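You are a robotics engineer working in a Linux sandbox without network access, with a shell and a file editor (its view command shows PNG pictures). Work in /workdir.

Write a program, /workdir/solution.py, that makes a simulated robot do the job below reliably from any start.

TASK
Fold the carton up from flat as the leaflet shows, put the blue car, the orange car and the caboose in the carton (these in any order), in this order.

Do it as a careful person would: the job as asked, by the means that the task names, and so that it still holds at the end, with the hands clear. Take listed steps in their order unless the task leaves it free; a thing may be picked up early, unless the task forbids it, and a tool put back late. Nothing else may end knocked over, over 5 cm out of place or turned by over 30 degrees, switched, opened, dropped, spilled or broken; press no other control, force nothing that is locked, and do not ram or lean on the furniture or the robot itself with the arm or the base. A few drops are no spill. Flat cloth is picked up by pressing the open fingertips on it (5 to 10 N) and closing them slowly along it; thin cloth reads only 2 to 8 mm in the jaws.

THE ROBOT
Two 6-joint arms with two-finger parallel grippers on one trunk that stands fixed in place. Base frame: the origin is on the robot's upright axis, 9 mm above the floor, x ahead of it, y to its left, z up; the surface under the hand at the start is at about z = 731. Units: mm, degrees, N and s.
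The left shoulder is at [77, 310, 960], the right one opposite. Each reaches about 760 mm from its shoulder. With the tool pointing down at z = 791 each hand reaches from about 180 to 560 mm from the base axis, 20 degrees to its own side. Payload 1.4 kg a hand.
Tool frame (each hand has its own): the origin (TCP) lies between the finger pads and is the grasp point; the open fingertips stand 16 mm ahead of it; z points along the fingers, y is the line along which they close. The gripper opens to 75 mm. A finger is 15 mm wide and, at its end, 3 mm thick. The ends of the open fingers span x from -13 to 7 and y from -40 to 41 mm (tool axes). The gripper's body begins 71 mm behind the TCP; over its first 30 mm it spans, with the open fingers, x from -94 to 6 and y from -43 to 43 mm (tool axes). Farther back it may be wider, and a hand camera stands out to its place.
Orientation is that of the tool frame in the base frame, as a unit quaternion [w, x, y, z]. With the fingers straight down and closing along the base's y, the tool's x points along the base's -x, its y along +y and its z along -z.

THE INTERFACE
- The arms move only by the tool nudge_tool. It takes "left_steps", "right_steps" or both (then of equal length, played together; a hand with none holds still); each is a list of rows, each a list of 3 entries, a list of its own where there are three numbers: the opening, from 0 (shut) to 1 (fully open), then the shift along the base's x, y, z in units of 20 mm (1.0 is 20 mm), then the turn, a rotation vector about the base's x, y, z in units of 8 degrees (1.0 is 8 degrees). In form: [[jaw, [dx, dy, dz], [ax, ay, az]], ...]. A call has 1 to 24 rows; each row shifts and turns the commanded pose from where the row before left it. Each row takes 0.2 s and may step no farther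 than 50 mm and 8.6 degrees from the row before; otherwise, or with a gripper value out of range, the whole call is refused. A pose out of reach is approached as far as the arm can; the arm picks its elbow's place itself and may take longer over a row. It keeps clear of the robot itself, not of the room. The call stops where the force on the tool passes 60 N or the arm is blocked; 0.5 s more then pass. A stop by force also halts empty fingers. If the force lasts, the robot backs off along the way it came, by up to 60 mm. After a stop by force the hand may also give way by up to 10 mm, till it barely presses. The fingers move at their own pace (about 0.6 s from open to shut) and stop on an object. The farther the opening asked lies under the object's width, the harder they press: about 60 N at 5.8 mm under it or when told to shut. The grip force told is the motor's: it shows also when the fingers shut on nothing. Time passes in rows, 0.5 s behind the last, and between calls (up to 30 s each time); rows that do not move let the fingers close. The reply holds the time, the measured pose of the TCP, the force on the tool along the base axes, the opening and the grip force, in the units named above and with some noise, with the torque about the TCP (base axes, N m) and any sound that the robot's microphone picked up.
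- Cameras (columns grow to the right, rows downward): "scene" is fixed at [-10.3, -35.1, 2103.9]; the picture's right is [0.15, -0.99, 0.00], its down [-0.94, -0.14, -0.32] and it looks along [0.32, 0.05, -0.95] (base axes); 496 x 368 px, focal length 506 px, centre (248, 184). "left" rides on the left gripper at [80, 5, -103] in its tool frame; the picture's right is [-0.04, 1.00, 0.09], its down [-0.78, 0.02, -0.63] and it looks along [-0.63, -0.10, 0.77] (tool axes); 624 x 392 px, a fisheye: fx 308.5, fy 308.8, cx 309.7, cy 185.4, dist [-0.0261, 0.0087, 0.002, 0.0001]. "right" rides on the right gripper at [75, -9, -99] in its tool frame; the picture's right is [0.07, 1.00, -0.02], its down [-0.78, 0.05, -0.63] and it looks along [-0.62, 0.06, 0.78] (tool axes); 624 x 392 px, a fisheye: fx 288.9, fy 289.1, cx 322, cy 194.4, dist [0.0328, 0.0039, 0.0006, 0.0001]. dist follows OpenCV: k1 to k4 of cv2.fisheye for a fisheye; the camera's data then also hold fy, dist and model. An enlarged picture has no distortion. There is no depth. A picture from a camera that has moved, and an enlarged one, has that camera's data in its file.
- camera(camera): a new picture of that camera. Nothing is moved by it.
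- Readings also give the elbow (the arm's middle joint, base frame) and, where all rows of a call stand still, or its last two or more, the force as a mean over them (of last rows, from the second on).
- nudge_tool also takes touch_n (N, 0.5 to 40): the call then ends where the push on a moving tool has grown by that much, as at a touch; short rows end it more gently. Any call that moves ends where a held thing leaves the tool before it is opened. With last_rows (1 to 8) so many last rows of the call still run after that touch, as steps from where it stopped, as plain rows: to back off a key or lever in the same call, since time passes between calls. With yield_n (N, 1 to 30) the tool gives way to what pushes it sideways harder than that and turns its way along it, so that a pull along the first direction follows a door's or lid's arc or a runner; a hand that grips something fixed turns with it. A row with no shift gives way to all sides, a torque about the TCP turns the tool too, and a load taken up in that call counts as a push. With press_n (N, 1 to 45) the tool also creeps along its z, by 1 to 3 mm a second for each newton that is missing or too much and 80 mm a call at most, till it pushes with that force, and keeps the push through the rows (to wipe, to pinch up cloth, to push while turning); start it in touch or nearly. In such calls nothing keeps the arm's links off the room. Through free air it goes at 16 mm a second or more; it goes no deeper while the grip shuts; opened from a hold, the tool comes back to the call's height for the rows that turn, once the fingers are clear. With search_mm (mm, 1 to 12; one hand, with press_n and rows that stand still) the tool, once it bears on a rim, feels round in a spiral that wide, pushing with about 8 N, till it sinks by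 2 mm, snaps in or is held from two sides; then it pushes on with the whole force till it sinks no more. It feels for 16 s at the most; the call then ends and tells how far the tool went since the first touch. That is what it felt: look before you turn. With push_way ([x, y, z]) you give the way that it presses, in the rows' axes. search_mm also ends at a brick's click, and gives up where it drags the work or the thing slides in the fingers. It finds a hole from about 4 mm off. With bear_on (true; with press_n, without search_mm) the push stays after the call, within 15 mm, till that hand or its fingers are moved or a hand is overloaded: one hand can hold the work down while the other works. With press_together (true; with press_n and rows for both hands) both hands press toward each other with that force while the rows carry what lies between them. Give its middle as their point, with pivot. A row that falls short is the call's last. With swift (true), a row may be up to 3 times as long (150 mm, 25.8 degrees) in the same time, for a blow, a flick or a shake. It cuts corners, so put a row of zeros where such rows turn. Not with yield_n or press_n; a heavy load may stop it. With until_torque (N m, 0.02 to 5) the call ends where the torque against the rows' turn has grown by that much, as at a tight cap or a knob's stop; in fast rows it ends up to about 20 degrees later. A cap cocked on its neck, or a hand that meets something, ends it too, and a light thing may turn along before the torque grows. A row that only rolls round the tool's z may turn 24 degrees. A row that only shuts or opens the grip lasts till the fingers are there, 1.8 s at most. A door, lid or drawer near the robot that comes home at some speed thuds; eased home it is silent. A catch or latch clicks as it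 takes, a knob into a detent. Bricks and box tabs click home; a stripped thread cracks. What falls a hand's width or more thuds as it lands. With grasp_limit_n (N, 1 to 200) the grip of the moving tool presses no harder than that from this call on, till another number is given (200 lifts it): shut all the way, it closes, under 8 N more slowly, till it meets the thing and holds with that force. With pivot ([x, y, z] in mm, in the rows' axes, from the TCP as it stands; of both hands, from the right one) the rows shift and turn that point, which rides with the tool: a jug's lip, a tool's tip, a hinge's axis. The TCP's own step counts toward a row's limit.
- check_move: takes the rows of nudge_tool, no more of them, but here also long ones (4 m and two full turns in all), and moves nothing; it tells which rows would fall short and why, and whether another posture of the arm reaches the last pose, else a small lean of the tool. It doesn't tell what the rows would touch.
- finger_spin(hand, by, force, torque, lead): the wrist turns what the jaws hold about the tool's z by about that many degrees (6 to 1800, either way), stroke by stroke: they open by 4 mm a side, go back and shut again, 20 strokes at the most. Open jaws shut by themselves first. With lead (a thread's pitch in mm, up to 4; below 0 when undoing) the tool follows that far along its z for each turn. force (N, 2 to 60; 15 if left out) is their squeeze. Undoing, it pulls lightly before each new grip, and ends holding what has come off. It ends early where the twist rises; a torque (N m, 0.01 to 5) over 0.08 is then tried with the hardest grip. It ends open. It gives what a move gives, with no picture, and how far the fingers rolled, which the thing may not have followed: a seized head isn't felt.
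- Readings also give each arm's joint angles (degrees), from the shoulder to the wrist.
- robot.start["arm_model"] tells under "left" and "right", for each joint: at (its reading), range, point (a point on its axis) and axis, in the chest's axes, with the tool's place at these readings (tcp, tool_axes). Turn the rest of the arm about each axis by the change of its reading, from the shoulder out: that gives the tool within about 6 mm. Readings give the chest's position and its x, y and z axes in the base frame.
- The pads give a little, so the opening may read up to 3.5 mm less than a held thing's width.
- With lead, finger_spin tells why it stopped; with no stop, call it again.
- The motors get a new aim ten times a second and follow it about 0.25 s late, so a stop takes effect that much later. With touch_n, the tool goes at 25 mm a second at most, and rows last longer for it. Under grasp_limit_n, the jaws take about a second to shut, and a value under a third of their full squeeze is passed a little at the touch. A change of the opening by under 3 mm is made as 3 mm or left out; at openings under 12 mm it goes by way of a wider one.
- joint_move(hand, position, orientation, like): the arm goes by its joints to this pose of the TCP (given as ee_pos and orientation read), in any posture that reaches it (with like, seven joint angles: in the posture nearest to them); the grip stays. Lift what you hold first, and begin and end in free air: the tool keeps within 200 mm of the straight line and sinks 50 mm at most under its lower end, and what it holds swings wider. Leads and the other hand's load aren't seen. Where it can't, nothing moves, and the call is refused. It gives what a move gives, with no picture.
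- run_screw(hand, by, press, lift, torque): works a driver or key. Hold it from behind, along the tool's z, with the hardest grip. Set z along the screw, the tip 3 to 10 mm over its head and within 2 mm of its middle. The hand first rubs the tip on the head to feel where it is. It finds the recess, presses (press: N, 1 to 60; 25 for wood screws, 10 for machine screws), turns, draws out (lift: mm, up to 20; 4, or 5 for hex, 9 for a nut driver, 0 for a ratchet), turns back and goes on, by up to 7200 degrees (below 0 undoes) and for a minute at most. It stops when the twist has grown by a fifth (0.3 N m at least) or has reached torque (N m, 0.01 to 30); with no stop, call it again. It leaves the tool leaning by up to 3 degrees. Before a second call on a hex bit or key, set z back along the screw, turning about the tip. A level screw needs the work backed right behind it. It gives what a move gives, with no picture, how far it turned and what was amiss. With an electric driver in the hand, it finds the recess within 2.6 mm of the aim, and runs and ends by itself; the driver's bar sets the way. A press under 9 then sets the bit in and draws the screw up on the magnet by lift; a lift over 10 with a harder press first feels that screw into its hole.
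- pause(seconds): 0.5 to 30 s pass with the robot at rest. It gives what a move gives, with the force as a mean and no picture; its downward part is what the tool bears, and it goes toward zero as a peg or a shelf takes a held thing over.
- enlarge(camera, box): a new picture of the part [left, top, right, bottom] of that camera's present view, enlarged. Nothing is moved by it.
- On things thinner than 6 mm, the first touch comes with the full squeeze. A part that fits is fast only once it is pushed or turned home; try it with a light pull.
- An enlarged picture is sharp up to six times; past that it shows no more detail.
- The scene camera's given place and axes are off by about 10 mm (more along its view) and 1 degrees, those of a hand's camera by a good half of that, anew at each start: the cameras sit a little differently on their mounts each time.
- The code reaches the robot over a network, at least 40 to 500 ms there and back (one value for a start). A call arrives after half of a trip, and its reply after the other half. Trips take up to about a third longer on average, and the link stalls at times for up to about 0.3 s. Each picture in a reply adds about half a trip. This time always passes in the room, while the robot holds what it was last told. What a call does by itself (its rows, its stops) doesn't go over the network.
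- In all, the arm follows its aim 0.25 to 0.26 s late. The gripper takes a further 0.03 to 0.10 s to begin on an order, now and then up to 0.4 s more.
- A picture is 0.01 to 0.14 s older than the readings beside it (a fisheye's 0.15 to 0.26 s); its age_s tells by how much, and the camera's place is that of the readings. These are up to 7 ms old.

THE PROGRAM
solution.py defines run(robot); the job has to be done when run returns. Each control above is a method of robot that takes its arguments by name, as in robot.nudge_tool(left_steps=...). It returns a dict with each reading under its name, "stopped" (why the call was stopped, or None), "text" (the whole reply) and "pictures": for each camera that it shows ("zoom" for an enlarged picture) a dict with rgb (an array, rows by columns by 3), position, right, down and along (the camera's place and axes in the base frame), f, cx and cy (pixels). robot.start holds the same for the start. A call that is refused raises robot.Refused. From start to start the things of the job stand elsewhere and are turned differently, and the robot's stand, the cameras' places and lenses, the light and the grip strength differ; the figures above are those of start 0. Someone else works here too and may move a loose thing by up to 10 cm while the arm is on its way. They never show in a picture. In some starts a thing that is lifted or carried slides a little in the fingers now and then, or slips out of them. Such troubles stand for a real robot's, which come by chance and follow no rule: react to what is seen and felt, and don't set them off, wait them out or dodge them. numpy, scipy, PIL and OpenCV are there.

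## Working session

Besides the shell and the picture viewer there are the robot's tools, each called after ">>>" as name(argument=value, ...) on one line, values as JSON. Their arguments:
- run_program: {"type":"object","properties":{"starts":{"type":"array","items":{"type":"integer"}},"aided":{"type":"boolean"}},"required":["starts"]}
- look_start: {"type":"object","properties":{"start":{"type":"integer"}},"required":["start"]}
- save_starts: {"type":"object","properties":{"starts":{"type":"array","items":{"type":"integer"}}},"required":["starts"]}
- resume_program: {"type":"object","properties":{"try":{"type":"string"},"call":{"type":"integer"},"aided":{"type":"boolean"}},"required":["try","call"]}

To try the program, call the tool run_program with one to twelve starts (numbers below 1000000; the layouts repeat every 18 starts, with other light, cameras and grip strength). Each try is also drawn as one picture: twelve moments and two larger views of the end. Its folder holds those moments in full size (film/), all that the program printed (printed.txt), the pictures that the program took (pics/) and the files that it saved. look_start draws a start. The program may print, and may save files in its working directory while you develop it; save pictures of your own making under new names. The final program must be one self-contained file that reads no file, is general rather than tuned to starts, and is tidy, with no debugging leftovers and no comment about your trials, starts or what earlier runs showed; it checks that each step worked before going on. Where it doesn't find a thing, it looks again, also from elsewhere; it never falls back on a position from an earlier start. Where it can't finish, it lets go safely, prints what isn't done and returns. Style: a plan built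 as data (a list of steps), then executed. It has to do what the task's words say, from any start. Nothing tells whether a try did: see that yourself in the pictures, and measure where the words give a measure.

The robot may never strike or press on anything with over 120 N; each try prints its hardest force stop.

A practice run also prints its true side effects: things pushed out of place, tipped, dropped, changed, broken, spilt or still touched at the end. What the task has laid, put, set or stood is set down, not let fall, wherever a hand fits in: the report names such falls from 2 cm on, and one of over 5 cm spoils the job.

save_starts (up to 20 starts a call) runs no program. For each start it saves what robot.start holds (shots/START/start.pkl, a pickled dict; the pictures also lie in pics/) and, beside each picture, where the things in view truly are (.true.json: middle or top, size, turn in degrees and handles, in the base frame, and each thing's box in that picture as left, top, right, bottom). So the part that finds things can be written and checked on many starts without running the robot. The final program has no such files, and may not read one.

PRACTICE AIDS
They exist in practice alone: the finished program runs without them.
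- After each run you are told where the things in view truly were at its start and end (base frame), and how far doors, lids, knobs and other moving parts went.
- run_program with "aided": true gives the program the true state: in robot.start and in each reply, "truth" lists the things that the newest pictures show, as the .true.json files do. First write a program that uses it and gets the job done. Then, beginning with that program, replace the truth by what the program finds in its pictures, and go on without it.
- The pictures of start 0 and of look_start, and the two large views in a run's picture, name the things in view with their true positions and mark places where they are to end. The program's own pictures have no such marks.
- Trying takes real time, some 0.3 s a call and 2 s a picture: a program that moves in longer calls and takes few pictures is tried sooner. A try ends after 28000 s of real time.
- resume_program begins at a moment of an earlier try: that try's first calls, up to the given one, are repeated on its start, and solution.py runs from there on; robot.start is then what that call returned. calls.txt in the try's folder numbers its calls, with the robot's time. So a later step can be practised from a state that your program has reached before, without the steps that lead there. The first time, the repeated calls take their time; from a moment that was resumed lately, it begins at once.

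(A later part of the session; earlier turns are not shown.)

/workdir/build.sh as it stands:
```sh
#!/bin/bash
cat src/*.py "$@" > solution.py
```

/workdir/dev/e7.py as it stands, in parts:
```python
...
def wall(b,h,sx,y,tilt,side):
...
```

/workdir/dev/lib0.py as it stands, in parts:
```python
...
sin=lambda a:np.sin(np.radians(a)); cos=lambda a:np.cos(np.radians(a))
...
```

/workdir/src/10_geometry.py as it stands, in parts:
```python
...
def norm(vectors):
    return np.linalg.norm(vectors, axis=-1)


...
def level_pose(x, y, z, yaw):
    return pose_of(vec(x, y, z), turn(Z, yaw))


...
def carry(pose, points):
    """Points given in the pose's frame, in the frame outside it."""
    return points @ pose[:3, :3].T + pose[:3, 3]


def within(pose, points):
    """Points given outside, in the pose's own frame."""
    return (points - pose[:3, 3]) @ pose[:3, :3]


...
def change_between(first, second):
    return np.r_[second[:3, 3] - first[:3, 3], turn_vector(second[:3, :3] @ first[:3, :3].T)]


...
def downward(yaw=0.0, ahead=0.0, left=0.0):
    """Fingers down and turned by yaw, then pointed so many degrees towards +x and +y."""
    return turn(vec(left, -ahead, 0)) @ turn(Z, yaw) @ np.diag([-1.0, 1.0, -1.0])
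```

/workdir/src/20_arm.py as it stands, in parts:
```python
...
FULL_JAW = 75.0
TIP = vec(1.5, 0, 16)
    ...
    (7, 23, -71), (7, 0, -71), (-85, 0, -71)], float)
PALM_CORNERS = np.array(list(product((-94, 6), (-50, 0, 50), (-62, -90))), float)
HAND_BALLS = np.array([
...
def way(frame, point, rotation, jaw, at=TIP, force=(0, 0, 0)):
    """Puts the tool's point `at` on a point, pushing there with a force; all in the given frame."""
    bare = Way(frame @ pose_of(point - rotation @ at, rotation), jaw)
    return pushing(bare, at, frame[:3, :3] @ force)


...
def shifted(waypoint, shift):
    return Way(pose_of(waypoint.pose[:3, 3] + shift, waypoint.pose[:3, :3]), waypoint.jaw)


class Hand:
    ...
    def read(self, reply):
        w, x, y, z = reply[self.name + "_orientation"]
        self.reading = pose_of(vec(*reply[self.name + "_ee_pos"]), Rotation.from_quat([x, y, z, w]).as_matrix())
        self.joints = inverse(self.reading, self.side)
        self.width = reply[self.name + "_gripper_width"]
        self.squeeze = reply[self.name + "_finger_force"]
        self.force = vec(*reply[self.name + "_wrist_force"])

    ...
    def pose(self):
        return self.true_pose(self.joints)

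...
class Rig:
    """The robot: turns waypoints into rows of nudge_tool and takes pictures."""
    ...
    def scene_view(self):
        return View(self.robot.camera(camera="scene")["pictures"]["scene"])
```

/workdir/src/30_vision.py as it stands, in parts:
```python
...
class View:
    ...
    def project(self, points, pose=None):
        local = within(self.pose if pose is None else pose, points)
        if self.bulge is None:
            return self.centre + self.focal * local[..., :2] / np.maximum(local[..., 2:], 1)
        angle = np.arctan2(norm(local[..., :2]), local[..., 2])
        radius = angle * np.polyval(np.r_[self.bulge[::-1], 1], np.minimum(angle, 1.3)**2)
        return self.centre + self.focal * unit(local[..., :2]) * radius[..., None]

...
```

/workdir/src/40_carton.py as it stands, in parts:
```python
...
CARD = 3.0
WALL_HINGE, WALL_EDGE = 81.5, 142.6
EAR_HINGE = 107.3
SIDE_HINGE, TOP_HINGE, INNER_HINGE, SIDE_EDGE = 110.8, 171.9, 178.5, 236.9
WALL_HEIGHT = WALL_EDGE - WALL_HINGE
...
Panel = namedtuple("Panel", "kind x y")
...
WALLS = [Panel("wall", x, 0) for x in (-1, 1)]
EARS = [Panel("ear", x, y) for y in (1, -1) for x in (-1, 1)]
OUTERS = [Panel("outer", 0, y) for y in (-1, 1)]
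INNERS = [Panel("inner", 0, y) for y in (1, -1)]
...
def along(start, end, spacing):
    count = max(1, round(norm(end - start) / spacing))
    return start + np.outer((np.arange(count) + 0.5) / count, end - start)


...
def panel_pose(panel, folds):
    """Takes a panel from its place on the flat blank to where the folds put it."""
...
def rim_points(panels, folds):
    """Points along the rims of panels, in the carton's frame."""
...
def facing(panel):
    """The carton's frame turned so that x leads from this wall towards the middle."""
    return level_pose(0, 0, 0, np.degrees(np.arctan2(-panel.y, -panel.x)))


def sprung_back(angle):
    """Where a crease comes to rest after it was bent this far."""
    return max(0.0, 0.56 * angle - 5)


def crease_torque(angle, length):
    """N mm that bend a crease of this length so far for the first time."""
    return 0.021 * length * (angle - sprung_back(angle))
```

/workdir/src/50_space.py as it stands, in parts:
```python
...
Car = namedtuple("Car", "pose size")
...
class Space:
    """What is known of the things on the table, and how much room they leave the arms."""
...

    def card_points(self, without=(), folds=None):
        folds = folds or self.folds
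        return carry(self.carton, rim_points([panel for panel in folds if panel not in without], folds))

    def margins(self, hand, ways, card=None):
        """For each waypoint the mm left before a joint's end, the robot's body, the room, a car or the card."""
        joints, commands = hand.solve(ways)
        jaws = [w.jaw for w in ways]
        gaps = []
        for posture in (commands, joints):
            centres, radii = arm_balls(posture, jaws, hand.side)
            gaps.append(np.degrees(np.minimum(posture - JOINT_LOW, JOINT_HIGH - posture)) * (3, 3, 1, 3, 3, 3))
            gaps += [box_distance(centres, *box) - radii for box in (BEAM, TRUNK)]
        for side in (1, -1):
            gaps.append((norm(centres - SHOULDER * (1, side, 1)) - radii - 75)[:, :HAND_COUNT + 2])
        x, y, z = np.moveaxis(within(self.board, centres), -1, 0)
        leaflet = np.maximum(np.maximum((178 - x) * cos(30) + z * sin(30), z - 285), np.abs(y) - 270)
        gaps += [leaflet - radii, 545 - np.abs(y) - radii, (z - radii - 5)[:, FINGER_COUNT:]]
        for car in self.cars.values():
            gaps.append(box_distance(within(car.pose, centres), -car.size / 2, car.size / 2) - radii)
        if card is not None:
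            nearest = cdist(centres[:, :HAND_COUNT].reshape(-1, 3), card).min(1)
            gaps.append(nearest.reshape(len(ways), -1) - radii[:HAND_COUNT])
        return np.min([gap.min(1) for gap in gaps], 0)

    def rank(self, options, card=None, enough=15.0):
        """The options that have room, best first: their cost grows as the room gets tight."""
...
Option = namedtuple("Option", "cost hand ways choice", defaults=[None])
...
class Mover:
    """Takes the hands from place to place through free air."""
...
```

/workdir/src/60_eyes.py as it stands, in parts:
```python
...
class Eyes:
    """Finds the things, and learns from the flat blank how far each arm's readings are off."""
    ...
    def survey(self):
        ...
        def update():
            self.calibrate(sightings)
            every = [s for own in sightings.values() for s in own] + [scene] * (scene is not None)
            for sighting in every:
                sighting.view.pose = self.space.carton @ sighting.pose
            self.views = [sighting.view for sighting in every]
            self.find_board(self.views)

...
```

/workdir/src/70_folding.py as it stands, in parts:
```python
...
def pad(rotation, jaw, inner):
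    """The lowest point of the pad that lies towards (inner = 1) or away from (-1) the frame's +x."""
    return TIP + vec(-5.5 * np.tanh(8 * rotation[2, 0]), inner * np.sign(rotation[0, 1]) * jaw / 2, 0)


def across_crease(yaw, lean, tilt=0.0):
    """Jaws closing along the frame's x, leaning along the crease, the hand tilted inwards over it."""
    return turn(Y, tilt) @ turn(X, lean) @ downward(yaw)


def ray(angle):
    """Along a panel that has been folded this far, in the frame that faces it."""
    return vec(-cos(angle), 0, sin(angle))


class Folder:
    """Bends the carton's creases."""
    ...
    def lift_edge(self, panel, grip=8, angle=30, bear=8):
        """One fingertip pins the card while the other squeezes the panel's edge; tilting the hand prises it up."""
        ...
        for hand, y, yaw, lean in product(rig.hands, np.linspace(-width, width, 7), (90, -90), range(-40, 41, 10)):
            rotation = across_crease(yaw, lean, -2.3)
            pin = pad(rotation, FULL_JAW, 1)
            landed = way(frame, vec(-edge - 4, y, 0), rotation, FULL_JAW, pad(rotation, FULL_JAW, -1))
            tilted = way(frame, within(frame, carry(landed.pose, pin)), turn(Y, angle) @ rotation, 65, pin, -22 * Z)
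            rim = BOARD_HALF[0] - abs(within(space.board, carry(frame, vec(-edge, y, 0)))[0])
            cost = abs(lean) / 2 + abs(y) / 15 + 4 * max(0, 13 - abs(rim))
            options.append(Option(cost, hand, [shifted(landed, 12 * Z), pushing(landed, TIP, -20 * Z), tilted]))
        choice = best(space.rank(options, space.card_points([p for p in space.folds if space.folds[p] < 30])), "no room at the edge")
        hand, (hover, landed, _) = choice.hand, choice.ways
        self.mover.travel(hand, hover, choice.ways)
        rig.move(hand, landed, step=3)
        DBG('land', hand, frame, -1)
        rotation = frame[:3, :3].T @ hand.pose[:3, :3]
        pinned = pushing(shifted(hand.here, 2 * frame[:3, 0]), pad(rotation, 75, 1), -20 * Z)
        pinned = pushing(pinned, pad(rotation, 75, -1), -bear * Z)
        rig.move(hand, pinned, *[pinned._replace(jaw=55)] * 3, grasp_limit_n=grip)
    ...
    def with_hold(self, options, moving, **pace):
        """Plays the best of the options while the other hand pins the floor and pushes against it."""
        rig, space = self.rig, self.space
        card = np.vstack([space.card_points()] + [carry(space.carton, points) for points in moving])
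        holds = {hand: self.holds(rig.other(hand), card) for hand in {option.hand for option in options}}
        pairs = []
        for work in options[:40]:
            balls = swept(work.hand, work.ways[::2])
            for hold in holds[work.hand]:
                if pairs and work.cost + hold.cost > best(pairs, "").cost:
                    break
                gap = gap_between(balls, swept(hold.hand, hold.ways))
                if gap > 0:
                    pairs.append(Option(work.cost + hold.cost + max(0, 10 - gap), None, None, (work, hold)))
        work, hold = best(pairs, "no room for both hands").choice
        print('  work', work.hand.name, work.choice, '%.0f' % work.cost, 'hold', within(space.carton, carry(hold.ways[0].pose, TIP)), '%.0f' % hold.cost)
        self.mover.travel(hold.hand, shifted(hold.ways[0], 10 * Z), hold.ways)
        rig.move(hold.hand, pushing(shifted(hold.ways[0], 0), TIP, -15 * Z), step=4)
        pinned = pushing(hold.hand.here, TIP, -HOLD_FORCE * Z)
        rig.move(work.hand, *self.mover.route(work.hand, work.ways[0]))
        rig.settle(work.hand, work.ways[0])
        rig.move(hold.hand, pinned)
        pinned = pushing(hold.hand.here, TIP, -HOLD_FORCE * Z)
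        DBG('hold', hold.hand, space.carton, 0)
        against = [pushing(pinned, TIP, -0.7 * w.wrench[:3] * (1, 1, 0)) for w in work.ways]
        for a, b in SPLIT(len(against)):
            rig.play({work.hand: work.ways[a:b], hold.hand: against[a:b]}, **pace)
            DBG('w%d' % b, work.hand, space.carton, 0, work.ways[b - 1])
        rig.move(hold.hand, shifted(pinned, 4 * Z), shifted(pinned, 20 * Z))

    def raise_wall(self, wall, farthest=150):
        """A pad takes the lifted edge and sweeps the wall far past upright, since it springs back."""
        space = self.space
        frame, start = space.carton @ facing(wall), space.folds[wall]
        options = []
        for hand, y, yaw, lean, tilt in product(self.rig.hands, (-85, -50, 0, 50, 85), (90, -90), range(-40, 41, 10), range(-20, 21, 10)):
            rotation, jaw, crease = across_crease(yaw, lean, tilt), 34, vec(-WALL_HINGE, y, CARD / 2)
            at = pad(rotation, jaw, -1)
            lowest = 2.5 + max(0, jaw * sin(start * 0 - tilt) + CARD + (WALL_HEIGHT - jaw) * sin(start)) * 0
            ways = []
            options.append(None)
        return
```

```bash
cd /workdir && python3 - <<'E'
s=open('src/70_folding.py').read()
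s=s[:s.index("    def raise_wall")]+'''    def raise_wall(self, wall, farthest=150):
        """A pad takes the lifted edge and sweeps the wall far past upright, since it springs back."""
        space = self.space
        frame, start = space.carton @ facing(wall), space.folds[wall]
        angles = np.linspace(start, farthest, 13)
        options = []
        for hand, y, yaw, lean, tilt in product(
                self.rig.hands, (-90, -60, 0, 60, 90), (90, -90), range(-40, 41, 10), (-20, -10, 0)):
            rotation, crease = across_crease(yaw, lean, tilt), vec(-WALL_HINGE, y, CARD / 2)

            def reach(angle, jaw, force=np.zeros(3), gap=0.0):
                depth = np.interp(angle, (40, 80), (min(17, WALL_HEIGHT * sin(start) - 3), 17))
                point = crease + WALL_HEIGHT * ray(angle) - depth * ray(max(angle, 90 + tilt)) - gap * X
                return way(frame, point - CARD / 2 * sin(angle) * X, rotation, jaw, pad(rotation, jaw, -1), force)

            ways = [shifted(reach(start, FULL_JAW, gap=7), 15 * Z), reach(start, FULL_JAW, gap=7)]
            for angle in angles:
                bend = crease_torque(angle, start, 2 * EAR_HINGE) / (WALL_HEIGHT if angle < 90 + tilt else 44)
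                force = bend * ray(angle + 90) - np.interp(angle, (35, 70), (6, 1)) * ray(angle)
                ways.append(reach(angle, np.interp(angle, (30, 90), (FULL_JAW, 34)), force))
            ways += [reach(angle, 34) for angle in (125, 95, 65)]
            ways.append(shifted(ways[-1], 35 * Z))
            options.append(Option(abs(lean) / 2 + (tilt + 20) / 3 + abs(y) / 30, hand, ways, (y, yaw, lean, tilt)))
        flaps = [wall] + [ear for ear in EARS if ear.x == wall.x]
        moving = [rim_points(flaps, {**space.folds, wall: angle}) for angle in angles[-5:]]
        self.with_hold(space.rank(options, space.standing(flaps)), moving, step=8)
        space.folds[wall] = sprung_back(farthest - 8)

    def tuck_ear(self, ear, farthest=140):
        """The shut fingers sweep an ear in and on, so that it springs back to nearly square."""
        space = self.space
        start, touch = space.folds[ear], vec(ear.x * 118, ear.y * 153, CARD / 2)
        angles = np.r_[start - 22, np.linspace(start, farthest, 10), 110, 80, 50]
        plates = [space.carton @ panel_pose(ear, {**space.folds, ear: angle}) for angle in angles]
        pushes = [0] + [crease_torque(angle, start, 56) / 46 + 0.5 for angle in angles[1:-3]] + [0] * 3
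        ridges = np.vstack([along(tip, root, 2) for tip, root in FINGER_RIDGES])
        ridges = np.vstack([ridges, ridges * (1, -1, 1)]) - TIP
        options = []
        for hand, yaw, ahead, left in product(self.rig.hands, range(-120, 121, 30), (-20, -10, 0, 12, 24, 36), (-24, -12, 0, 12, 24)):
            rotation = space.carton[:3, :3] @ downward(yaw, ahead, left)
            ways, overhang = [], []
            for plate, push in zip(plates, pushes):
                local = plate[:3, :3].T @ rotation
                finger = ridges @ local.T
                lead = finger[finger[:, 0] * ear.x < 20, 2].max()
                ways.append(way(plate, touch - (lead + CARD / 2) * Z, local, 0, force=push * Z))
                overhang.append(lead)
            ways = [shifted(ways[0], 35 * Z), *ways, shifted(ways[-1], 35 * Z)]
            options.append(Option(np.hypot(ahead, left) / 4 + max(overhang) / 2 + overhang[-4], hand, ways, (yaw, ahead, left)))
        moving = [rim_points([ear], {**space.folds, ear: angle}) for angle in (90, 115, farthest + 5)]
        self.with_hold(space.rank(options, space.standing([ear]), enough=8), moving, step=10)
        space.folds[ear] = sprung_back(farthest)

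    def side_way(self, frame, y, rotation, upright, roll, jaw, inner, reach=47.0, effort=1.0):
        """A fingertip on the side flap, with the outer wall so far up and the inner wall so far rolled."""
        top = vec(-SIDE_HINGE, y, CARD / 2) + WALL_HEIGHT * ray(upright)
        heading, steepest = upright + roll, np.degrees(np.arctan2(-rotation[2, 2], rotation[0, 2]))
        edge = top + 6.6 * ray(upright + roll / 2) + 58.4 * ray(heading) - CARD / 2 * ray(heading + 90)
        point = edge - (65 - reach) * ray(max(heading, steepest))
        push = np.interp(heading, (0, 40, 90, 160), (0.5, 1.5, 2.2, 3.2)) * effort
        force = push * ray(np.interp(heading, (0, 90, 160, 225, 270), (90, 180, 230, 285, 360)))
        force -= np.interp(heading, (40, 80), (3, 0)) * effort * ray(upright + roll / 2)
        at = pad(rotation, jaw + np.interp(heading, (90, 180), (10, 0)) * (inner > 0), inner)
        return way(frame, point, rotation, jaw, at, force)

    def raise_side(self, outer):
        """A pad takes the lifted side flap and pushes it in until the outer wall stands."""
        space, inner = self.space, Panel("inner", 0, outer.y)
        frame, start = space.carton @ facing(outer), vec(space.folds[outer], space.folds[inner])
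        shapes = np.linspace(start, (92, 60), 11)
        height = WALL_HEIGHT * sin(start[0]) + 62 * sin(start.sum())
        options = []
        for hand, y, yaw, lean, tilt in product(
                self.rig.hands, (-60, -30, 0, 30, 60), (90, -90), range(-40, 41, 10), (-20, -10, 0)):
            rotation = across_crease(yaw, lean, tilt)
            ways = [self.side_way(frame, y, rotation, *shape, np.interp(shape.sum(), (40, 100), (FULL_JAW, 40)), -1,
                                  np.interp(shape.sum(), (40, 90), (65 - min(20, height - 2), 45))) for shape in shapes]
            outside = shifted(ways[0], -7 * frame[:3, 0])
            back = [self.side_way(frame, y, rotation, *shape, 50, -1, effort=0) for shape in ((75, 45), (55, 25), (40, 15))]
            ways = [shifted(outside, 15 * Z), outside, *ways, *back, shifted(back[-1], 45 * Z)]
            options.append(Option(abs(lean) / 2 + (tilt + 20) / 2 + abs(y) / 20, hand, ways, (y, yaw, lean, tilt)))
        moving = [rim_points([outer, inner], {**space.folds, outer: 95, inner: roll}) for roll in (40, 75)]
        self.with_hold(space.rank(options, space.standing([outer, inner])), moving, step=10)
        space.folds[outer], space.folds[inner] = sprung_back(90), 2 * sprung_back(30)

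    def roll_side(self, inner):
        """One finger rolls the inner wall over and down while the other backs the outer wall; the jaws click it home."""
        space, outer = self.space, Panel("outer", 0, inner.y)
        frame, start = space.carton @ facing(outer), vec(space.folds[outer], space.folds[inner])
        options = []
        for hand, y, yaw, lean, tilt in product(self.rig.hands, (-25, 0, 25), (90, -90), range(-40, 41, 10), (-15, 0)):
            rotation, upright = across_crease(yaw, lean, tilt), across_crease(yaw, lean)
            ways = [self.side_way(frame, y, rotation, *shape, 20, 1) for shape in np.linspace(start, (90, 60), 6)]
            outside = shifted(ways[0], -22 * frame[:3, 0])
            for roll in range(75, 181, 15):
                jaw = np.interp(roll, (75, 105, 135, 180), (60, FULL_JAW, 52, 12))
                rotation = across_crease(yaw, lean, np.interp(roll, (120, 170), (tilt, 0)))
                ways.append(self.side_way(frame, y, rotation, 90, roll, jaw, 1, effort=roll < 140))
            home = shifted(ways[-1], 0)
            squeeze = [home._replace(jaw=5)] * 4 + [home._replace(jaw=30)] * 2
            ways = [shifted(outside, 20 * Z), outside, *ways, *squeeze, shifted(squeeze[-1], 60 * Z)]
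            options.append(Option(abs(lean) / 2 + (tilt + 15) / 3 + abs(y) / 5, hand, ways, (y, yaw, lean, tilt)))
        flaps = [outer, inner] + [ear for ear in EARS if ear.y == inner.y]
        moving = [rim_points([outer, inner], {**space.folds, outer: 95, inner: roll}) for roll in range(40, 160, 20)]
        self.with_hold(space.rank(options, space.standing(flaps), enough=8), moving, step=8)
        space.folds.update({panel: 90 for panel in flaps + WALLS})
        space.folds[inner] = 180


'''
s=s.replace("space.card_points([p for p in space.folds if space.folds[p] < 30])","space.standing([panel])")
open('src/70_folding.py','w').write(s)
s=open('src/40_carton.py').read()
s=s[:s.index("def crease_torque")]+'''def crease_torque(angle, rest, length):
    """N mm that bend a crease of this length from its rest to the angle."""
    return 0.021 * length * (angle - max(rest, sprung_back(angle)))


'''
open('src/40_carton.py','w').write(s)
s=open('src/50_space.py').read()
s=s.replace('''    def card_points(self, without=(), folds=None):
        folds = folds or self.folds
        return carry(self.carton, rim_points([panel for panel in folds if panel not in without], folds))
''','''    def standing(self, without=()):
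        """Points on the rims of the panels that have left the mat."""
        points = rim_points([panel for panel in self.folds if panel not in without], self.folds)
        return carry(self.carton, points[points[:, 2] > 20])
''').replace("card=None","card=()").replace("if card is not None","if len(card)")
open('src/50_space.py','w').write(s)
s=open('src/20_arm.py').read()
s=s.replace("PALM_CORNERS = ","FINGER_RIDGES = vec(((7, 3, 16), (7, 10, -20)), ((-4, 3, 16), (-40, 4, -20)))\nPALM_CORNERS = ",1)
open('src/20_arm.py','w').write(s)
E
sed -i 's/card_points()/standing()/g' src/*.py
cat > dev/dbg.py <<'E'
import pickle
np.set_printoptions(suppress=True,precision=1,linewidth=200)
class Spy:
    def __init__(s,r): s.r=r; s.start=r.start; s.Refused=r.Refused; s.T={}; s.n=0; s.note(r.start); s.seen=set(); s.pics=[]
    def note(s,r):
        for t in r.get('truth',[]): s.T[t['name']]=t
    def __getattr__(s,k):
        def f(**kw):
            r=getattr(s.r,k)(**kw); s.note(r); s.n+=1
            if k=='nudge_tool':
                for l in r['text'].split('\n'):
                    if not l.startswith(('time_s','stops so far','left_','right_','chest','left joints allow','right joints allow','hardest')): print('  !',s.n,l[:170])
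            return r
        return f
G={}
def tpose(t,top=0): return level_pose(*t['centre'][:2],t['foot_top_z'][top],t['yaw']+90)
def tfolds():
    T=G['spy'].T; g=lambda n:T.get('carton '+n,{}).get('now',0); S={1:'left ',-1:'right '}; F={-1:'front ',1:'back '}
    f={p:g(F[p.x]+'wall') for p in WALLS}; f.update({p:g(S[p.y]+F[p.x]+'ear') for p in EARS}); f.update({p:g(S[p.y]+'outer wall') for p in OUTERS})
    f.update({p:g(S[p.y]+'wall top')+g(S[p.y]+'inner wall') for p in INNERS}); return f
def DBG(tag,hand,frame,inner,goal=None):
    T=G['spy'].T; R=frame[:3,:3].T@hand.pose[:3,:3]; c=T.get('carton')
    p=within(frame,carry(hand.pose,pad(R,hand.width,inner)))
    if goal is not None: p=frame[:3,:3].T@(hand.pose[:3,3]-goal.pose[:3,3])
    now={''.join(w[0] for w in n.split()[1:]):round(t['now']) for n,t in sorted(T.items()) if n.startswith('carton') and 'now' in t}
    if c: now['c']=(*map(int,c['centre']),int(c['yaw']))
    ang=' '.join('%s=%s'%(k,v) for k,v in now.items() if v!=G.get('now',{}).get(k,0)); G['now']=now
    print(G['spy'].n,tag,hand.name[0],p,'w%.0f g%.0f'%(hand.width,hand.squeeze),'F',(frame[:3,:3].T@hand.force).round().astype(int),ang)
def SPLIT(n): return [(a,min(n,a+G.get('split',99))) for a in range(0,n,G.get('split',99))]
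def zoom(rig,P,mm=150):
    v=G['scene']; u=v.project(P); h=mm*v.focal[0]/norm(P-v.pose[:3,3])
    rig.robot.enlarge(camera='scene',box=[max(0,u[0]-h*1.35),max(0,u[1]-h),min(496,u[0]+h*1.35),min(368,u[1]+h)])
def tcars(space):
    T=G['spy'].T; d=G['shift']
    for n in('blue car','orange car','caboose'):
        if n in T: space.cars[n]=Car(level_pose(*(vec(*T[n]['centre'])+d),T[n]['yaw']),vec(*T[n]['size']))
def save(rig,space,eyes):
    pickle.dump(dict(n=G['spy'].n,T=G['spy'].T,hands=[(h.errors,h.command,h.jaw) for h in rig.hands],carton=space.carton,board=space.board,folds={tuple(k):v for k,v in space.folds.items()},shift=G['shift']),open('state_%d.pkl'%G['spy'].n,'wb'))
def boot(robot,state=None):
    G['spy']=spy=Spy(robot); rig=Rig(spy); space=Space(TABLE_MIDDLE,TABLE_MIDDLE); mover=Mover(rig,space); eyes=Eyes(rig,space,mover); G['scene']=rig.scene_view()
    if state:
        s=pickle.loads(state); spy.T={**s['T'],**spy.T}; spy.n+=s['n']; space.carton,space.board,G['shift']=s['carton'],s['board'],s['shift']; space.folds={Panel(*k):v for k,v in s['folds'].items()}
        for h,v in zip(rig.hands,s['hands']): h.errors,h.command,h.jaw=v
    else:
        eyes.survey(); d=change_between(tpose(spy.T['carton']),space.carton); G['shift']=d[:3]
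        print('carton',d,'board',change_between(tpose(spy.T['stock box kit board'],1),space.board)-d)
    tcars(space); save(rig,space,eyes)
    return rig,space,mover,eyes,Folder(rig,space,mover)
E
cat > dev/t1.py <<'E'
def run(robot):
    rig,space,mover,eyes,f=boot(robot); G['split']=4
    def done(): save(rig,space,eyes); space.folds=tfolds()
    for w in WALLS:
        for k in range(3):
            f.lift_edge(w); done()
            if space.folds[w]>7: break
        f.raise_wall(w); done()
    for e in EARS: f.tuck_ear(e); done()
E
./build.sh dev/dbg.py dev/t1.py
```

```text
(no output)
```

>>> run_program(starts=[16], aided=true)

```text
start 16: the program crashed; ended at 247 s after 109 calls; force stops 0; side effects: stock box is still touched; stock box left front ear is still touched; picture: runs/025_start16/film.png
truly, at the start (base frame, mm): carton middle [350.0, 21.0, 755.0], turned -81.0 degrees; blue car middle [484.0, -213.0, 778.0], turned 61.0 degrees; carton inside top [353.0, 22.0, 757.0], turned -81.0 degrees; orange car middle [420.0, -358.0, 776.0], turned 109.0 degrees; caboose middle [325.0, 318.0, 779.0], turned 157.0 degrees; carton right inner wall middle [384.0, -184.0, 755.0], turned to 0.0 degrees (shut 90.0, open 0.0); carton right wall top middle [378.0, -152.0, 755.0], turned to -0.0 degrees (shut 90.0, open 0.0); carton right outer wall middle [373.0, -118.0, 755.0], turned to 0.0 degrees (shut 90.0, open 0.0); stock box kit board middle [348.0, 19.0, 749.0], turned -76.0 degrees; carton left outer wall middle [326.0, 161.0, 755.0], turned to 0.0 degrees (shut 90.0, open 0.0); carton right front ear middle [264.0, -139.0, 755.0], turned to 0.0 degrees (shut 90.0, open 0.0); carton front wall middle [239.0, 3.0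, 755.0], turned to 0.0 degrees (shut 90.0, open 0.0); carton left wall top middle [321.0, 194.0, 755.0], turned to 0.0 degrees (shut 90.0, open 0.0); carton left front ear middle [217.0, 146.0, 755.0], turned to 0.0 degrees (shut 90.0, open 0.0); carton back wall middle [460.0, 40.0, 755.0], turned to 0.0 degrees (shut 90.0, open 0.0); carton left inner wall middle [315.0, 227.0, 755.0], turned to 0.0 degrees (shut 90.0, open 0.0)
truly, at the end (base frame, mm): carton middle [349.0, 19.0, 755.0], turned -81.0 degrees; blue car middle [484.0, -213.0, 778.0], turned 61.0 degrees; carton inside top [353.0, 19.0, 757.0], turned -81.0 degrees; orange car middle [420.0, -358.0, 776.0], turned 109.0 degrees; caboose middle [325.0, 318.0, 779.0], turned 157.0 degrees; carton left front ear middle [275.0, 91.0, 790.0], turned to 131.2 degrees (shut 90.0, open 0.0); stock box kit board middle [348.0, 19.0, 749.0], turned -76.0 degrees; carton back wall middle [440.0, 34.0, 784.0], turned to 68.9 degrees (shut 90.0, open 0.0); carton right outer wall middle [372.0, -121.0, 755.0], turned to 0.0 degrees (shut 90.0, open 0.0); carton left outer wall middle [325.0, 158.0, 756.0], turned to 0.0 degrees (shut 90.0, open 0.0); carton front wall middle [261.0, 4.0, 785.0], turned to 77.2 degrees (shut 90.0, open 0.0); carton right back ear middle [464.0, -109.0, 783.0], turned to -1.1 degrees (shut 90.0, open 0.0); carton left wall top middle [320.0, 192.0, 756.0], turned to -0.0 degrees (shut 90.0, open 0.0); carton right wall top middle [377.0, -154.0, 755.0], turned to -0.0 degrees (shut 90.0, open 0.0); carton right front ear middle [285.0, -138.0, 784.0], turned to -1.1 degrees (shut 90.0, open 0.0); carton left inner wall middle [314.0, 225.0, 756.0], turned to -0.0 degrees (shut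 90.0, open 0.0)
truly, parts that move: carton right inner wall turns from 90 (shut) to 0 (open) degrees: 0 at the start, 0 to 0 on the way, -0 at the end; carton right wall top turns from 90 (shut) to 0 (open) degrees: -0 at the start, -0 to -0 on the way, -0 at the end; carton right outer wall turns from 90 (shut) to 0 (open) degrees: 0 at the start, 0 to 0 on the way, 0 at the end; carton left outer wall turns from 90 (shut) to 0 (open) degrees: 0 at the start, 0 to 0.1 on the way, 0 at the end; carton right front ear turns from 90 (shut) to 0 (open) degrees: 0 at the start, -1.1 to 0 on the way, -1.1 at the end; carton front wall turns from 90 (shut) to 0 (open) degrees: 0 at the start, 0 to 116.8 on the way, 77.2 at the end; carton left wall top turns from 90 (shut) to 0 (open) degrees: 0 at the start, 0 to 0 on the way, -0 at the end; carton left front ear turns from 90 (shut) to 0 (open) degrees: 0 at the start, -1.1 to 131.2 on the way, 131.2 at the end
] w49 g2 F [-8 -3 -1] fw=56 c=(351, 20, 755, -79)
60 w12 r [-6.4 -6.3  1.3] w34 g2 F [-9 -3  5] fw=98
61 w16 r [-2.8 -4.8 -0.5] w34 g0 F [3 3 0] fw=117 lfe=-1 rfe=-1
62 w19 r [ 2.7 -0.3 -3.5] w34 g0 F [ 1 -1 -3] fw=69
69 land r [-143.    59.    -4.2] w75 g0 F [ 9  2 14] c=(352, 20, 756, -79)
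70 close r [-142.    58.8   -6.4] w55 g0 F [ 4  3 22] 
71 tilt r [-133.8   57.    22.1] w55 g0 F [ 3  0 24] c=(352, 20, 755, -79)
72 rel r [-148.5   55.1   61.5] w75 g0 F [-1  0 -3] c=(351, 20, 755, -79)
77 land r [-142.5   58.1   -6.2] w74 g0 F [ 8  3 12] fw=68 c=(351, 20, 756, -79)
78 close r [-140.3   58.8   -9.2] w71 g10 F [-4 -3 23] c=(351, 20, 755, -79)
79 tilt r [-130.8   57.8   28.7] w68 g5 F [ 0  0 22] bw=35
80 rel r [-138.2   55.5   65.9] w75 g0 F [ 0  0 -3] bw=12
  work right (90, 90, 0, -10) 6 hold [-15.  75.   3.] 10
90 hold l [-16.1  82.9  -2.1] w0 g41 F [-2  1 26] 
91 w4 r [ 1.8  0.8 -2.1] w75 g0 F [14  2 -1] bw=18
92 w8 r [13.8 -0.9 -1.7] w48 g3 F [14  0 -2] bw=50 c=(349, 19, 755, -80)
93 w12 r [ 1.7  0.1 -0.1] w34 g2 F [9 1 4] bw=106 c=(349, 19, 755, -81)
94 w16 r [11.4  0.9  3.1] w34 g1 F [-1  0  2] bw=103 lbe=-1 rbe=-1
95 w19 r [ 4.7  0.2 -1.3] w34 g0 F [ 1  1 -2] bw=69
  work left (-90, -10, -12) 22 hold [ 15. -50.   3.] 5
106 hold r [ 13.4 -57.2  -3.2] w0 g41 F [ 1  2 26] 
107 w4 l [-0.3 -3.3  0.4] w0 g41 F [-3 -1 -1] fw=74 lfe=6
108 w8 l [-1.9 -1.9  1.2] w0 g41 F [-5  3  1] fw=86 lfe=49
  ! 109 left hand out of reach, approached as far as the arm can: row 8 (row 8: the arm would meet the other arm; short by 8.0 mm and 0.0 degrees)
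Traceback (most recent call last):
  File "solution.py", line 1089, in run
    for e in EARS: f.tuck_ear(e); done()
                   ~~~~~~~~~~^^^
  File "solution.py", line 974, in tuck_ear
    self.with_hold(space.rank(options, space.standing([ear]), enough=8), moving, step=10)
    ~~~~~~~~~~~~~~^^^^^^^^^^^^^^^^^^^^^^^^^^^^^^^^^^^^^^^^^^^^^^^^^^^^^^^^^^^^^^^^^^^^^^^
  File "solution.py", line 920, in with_hold
    rig.play({work.hand: work.ways[a:b], hold.hand: against[a:b]}, **pace)
    ~~~~~~~~^^^^^^^^^^^^^^^^^^^^^^^^^^^^^^^^^^^^^^^^^^^^^^^^^^^^^^^^^^^^^^
  File "solution.py", line 296, in play
    raise Trouble(reply["stopped"] or "a pose was out of reach")
<run_path>.Trouble: a pose was out of reach
```

```bash
cd /workdir && wc -l src/*.py dev/*.py tools/*.py && cat build.sh
```

```text
   96 src/10_geometry.py
  227 src/20_arm.py
  148 src/30_vision.py
  102 src/40_carton.py
  139 src/50_space.py
  109 src/60_eyes.py
  211 src/70_folding.py
   56 dev/c10.py
   64 dev/c7.py
   48 dev/dbg.py
   22 dev/e1.py
    4 dev/e10.py
   24 dev/e11.py
   27 dev/e12.py
   15 dev/e2.py
   27 dev/e3.py
   36 dev/e4.py
   37 dev/e5.py
   31 dev/e6.py
   72 dev/e7.py
   19 dev/e8.py
   25 dev/e9.py
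    6 dev/ff.py
   25 dev/kin.py
   68 dev/lib0.py
    9 dev/t1.py
   47 tools/calfit.py
   10 tools/env.py
   10 tools/lay.py
    7 tools/lay2.py
   14 tools/mont.py
   18 tools/rect.py
   14 tools/stiff.py
   12 tools/truths.py
 1779 total
#!/bin/bash
cat src/*.py "$@" > solution.py
```

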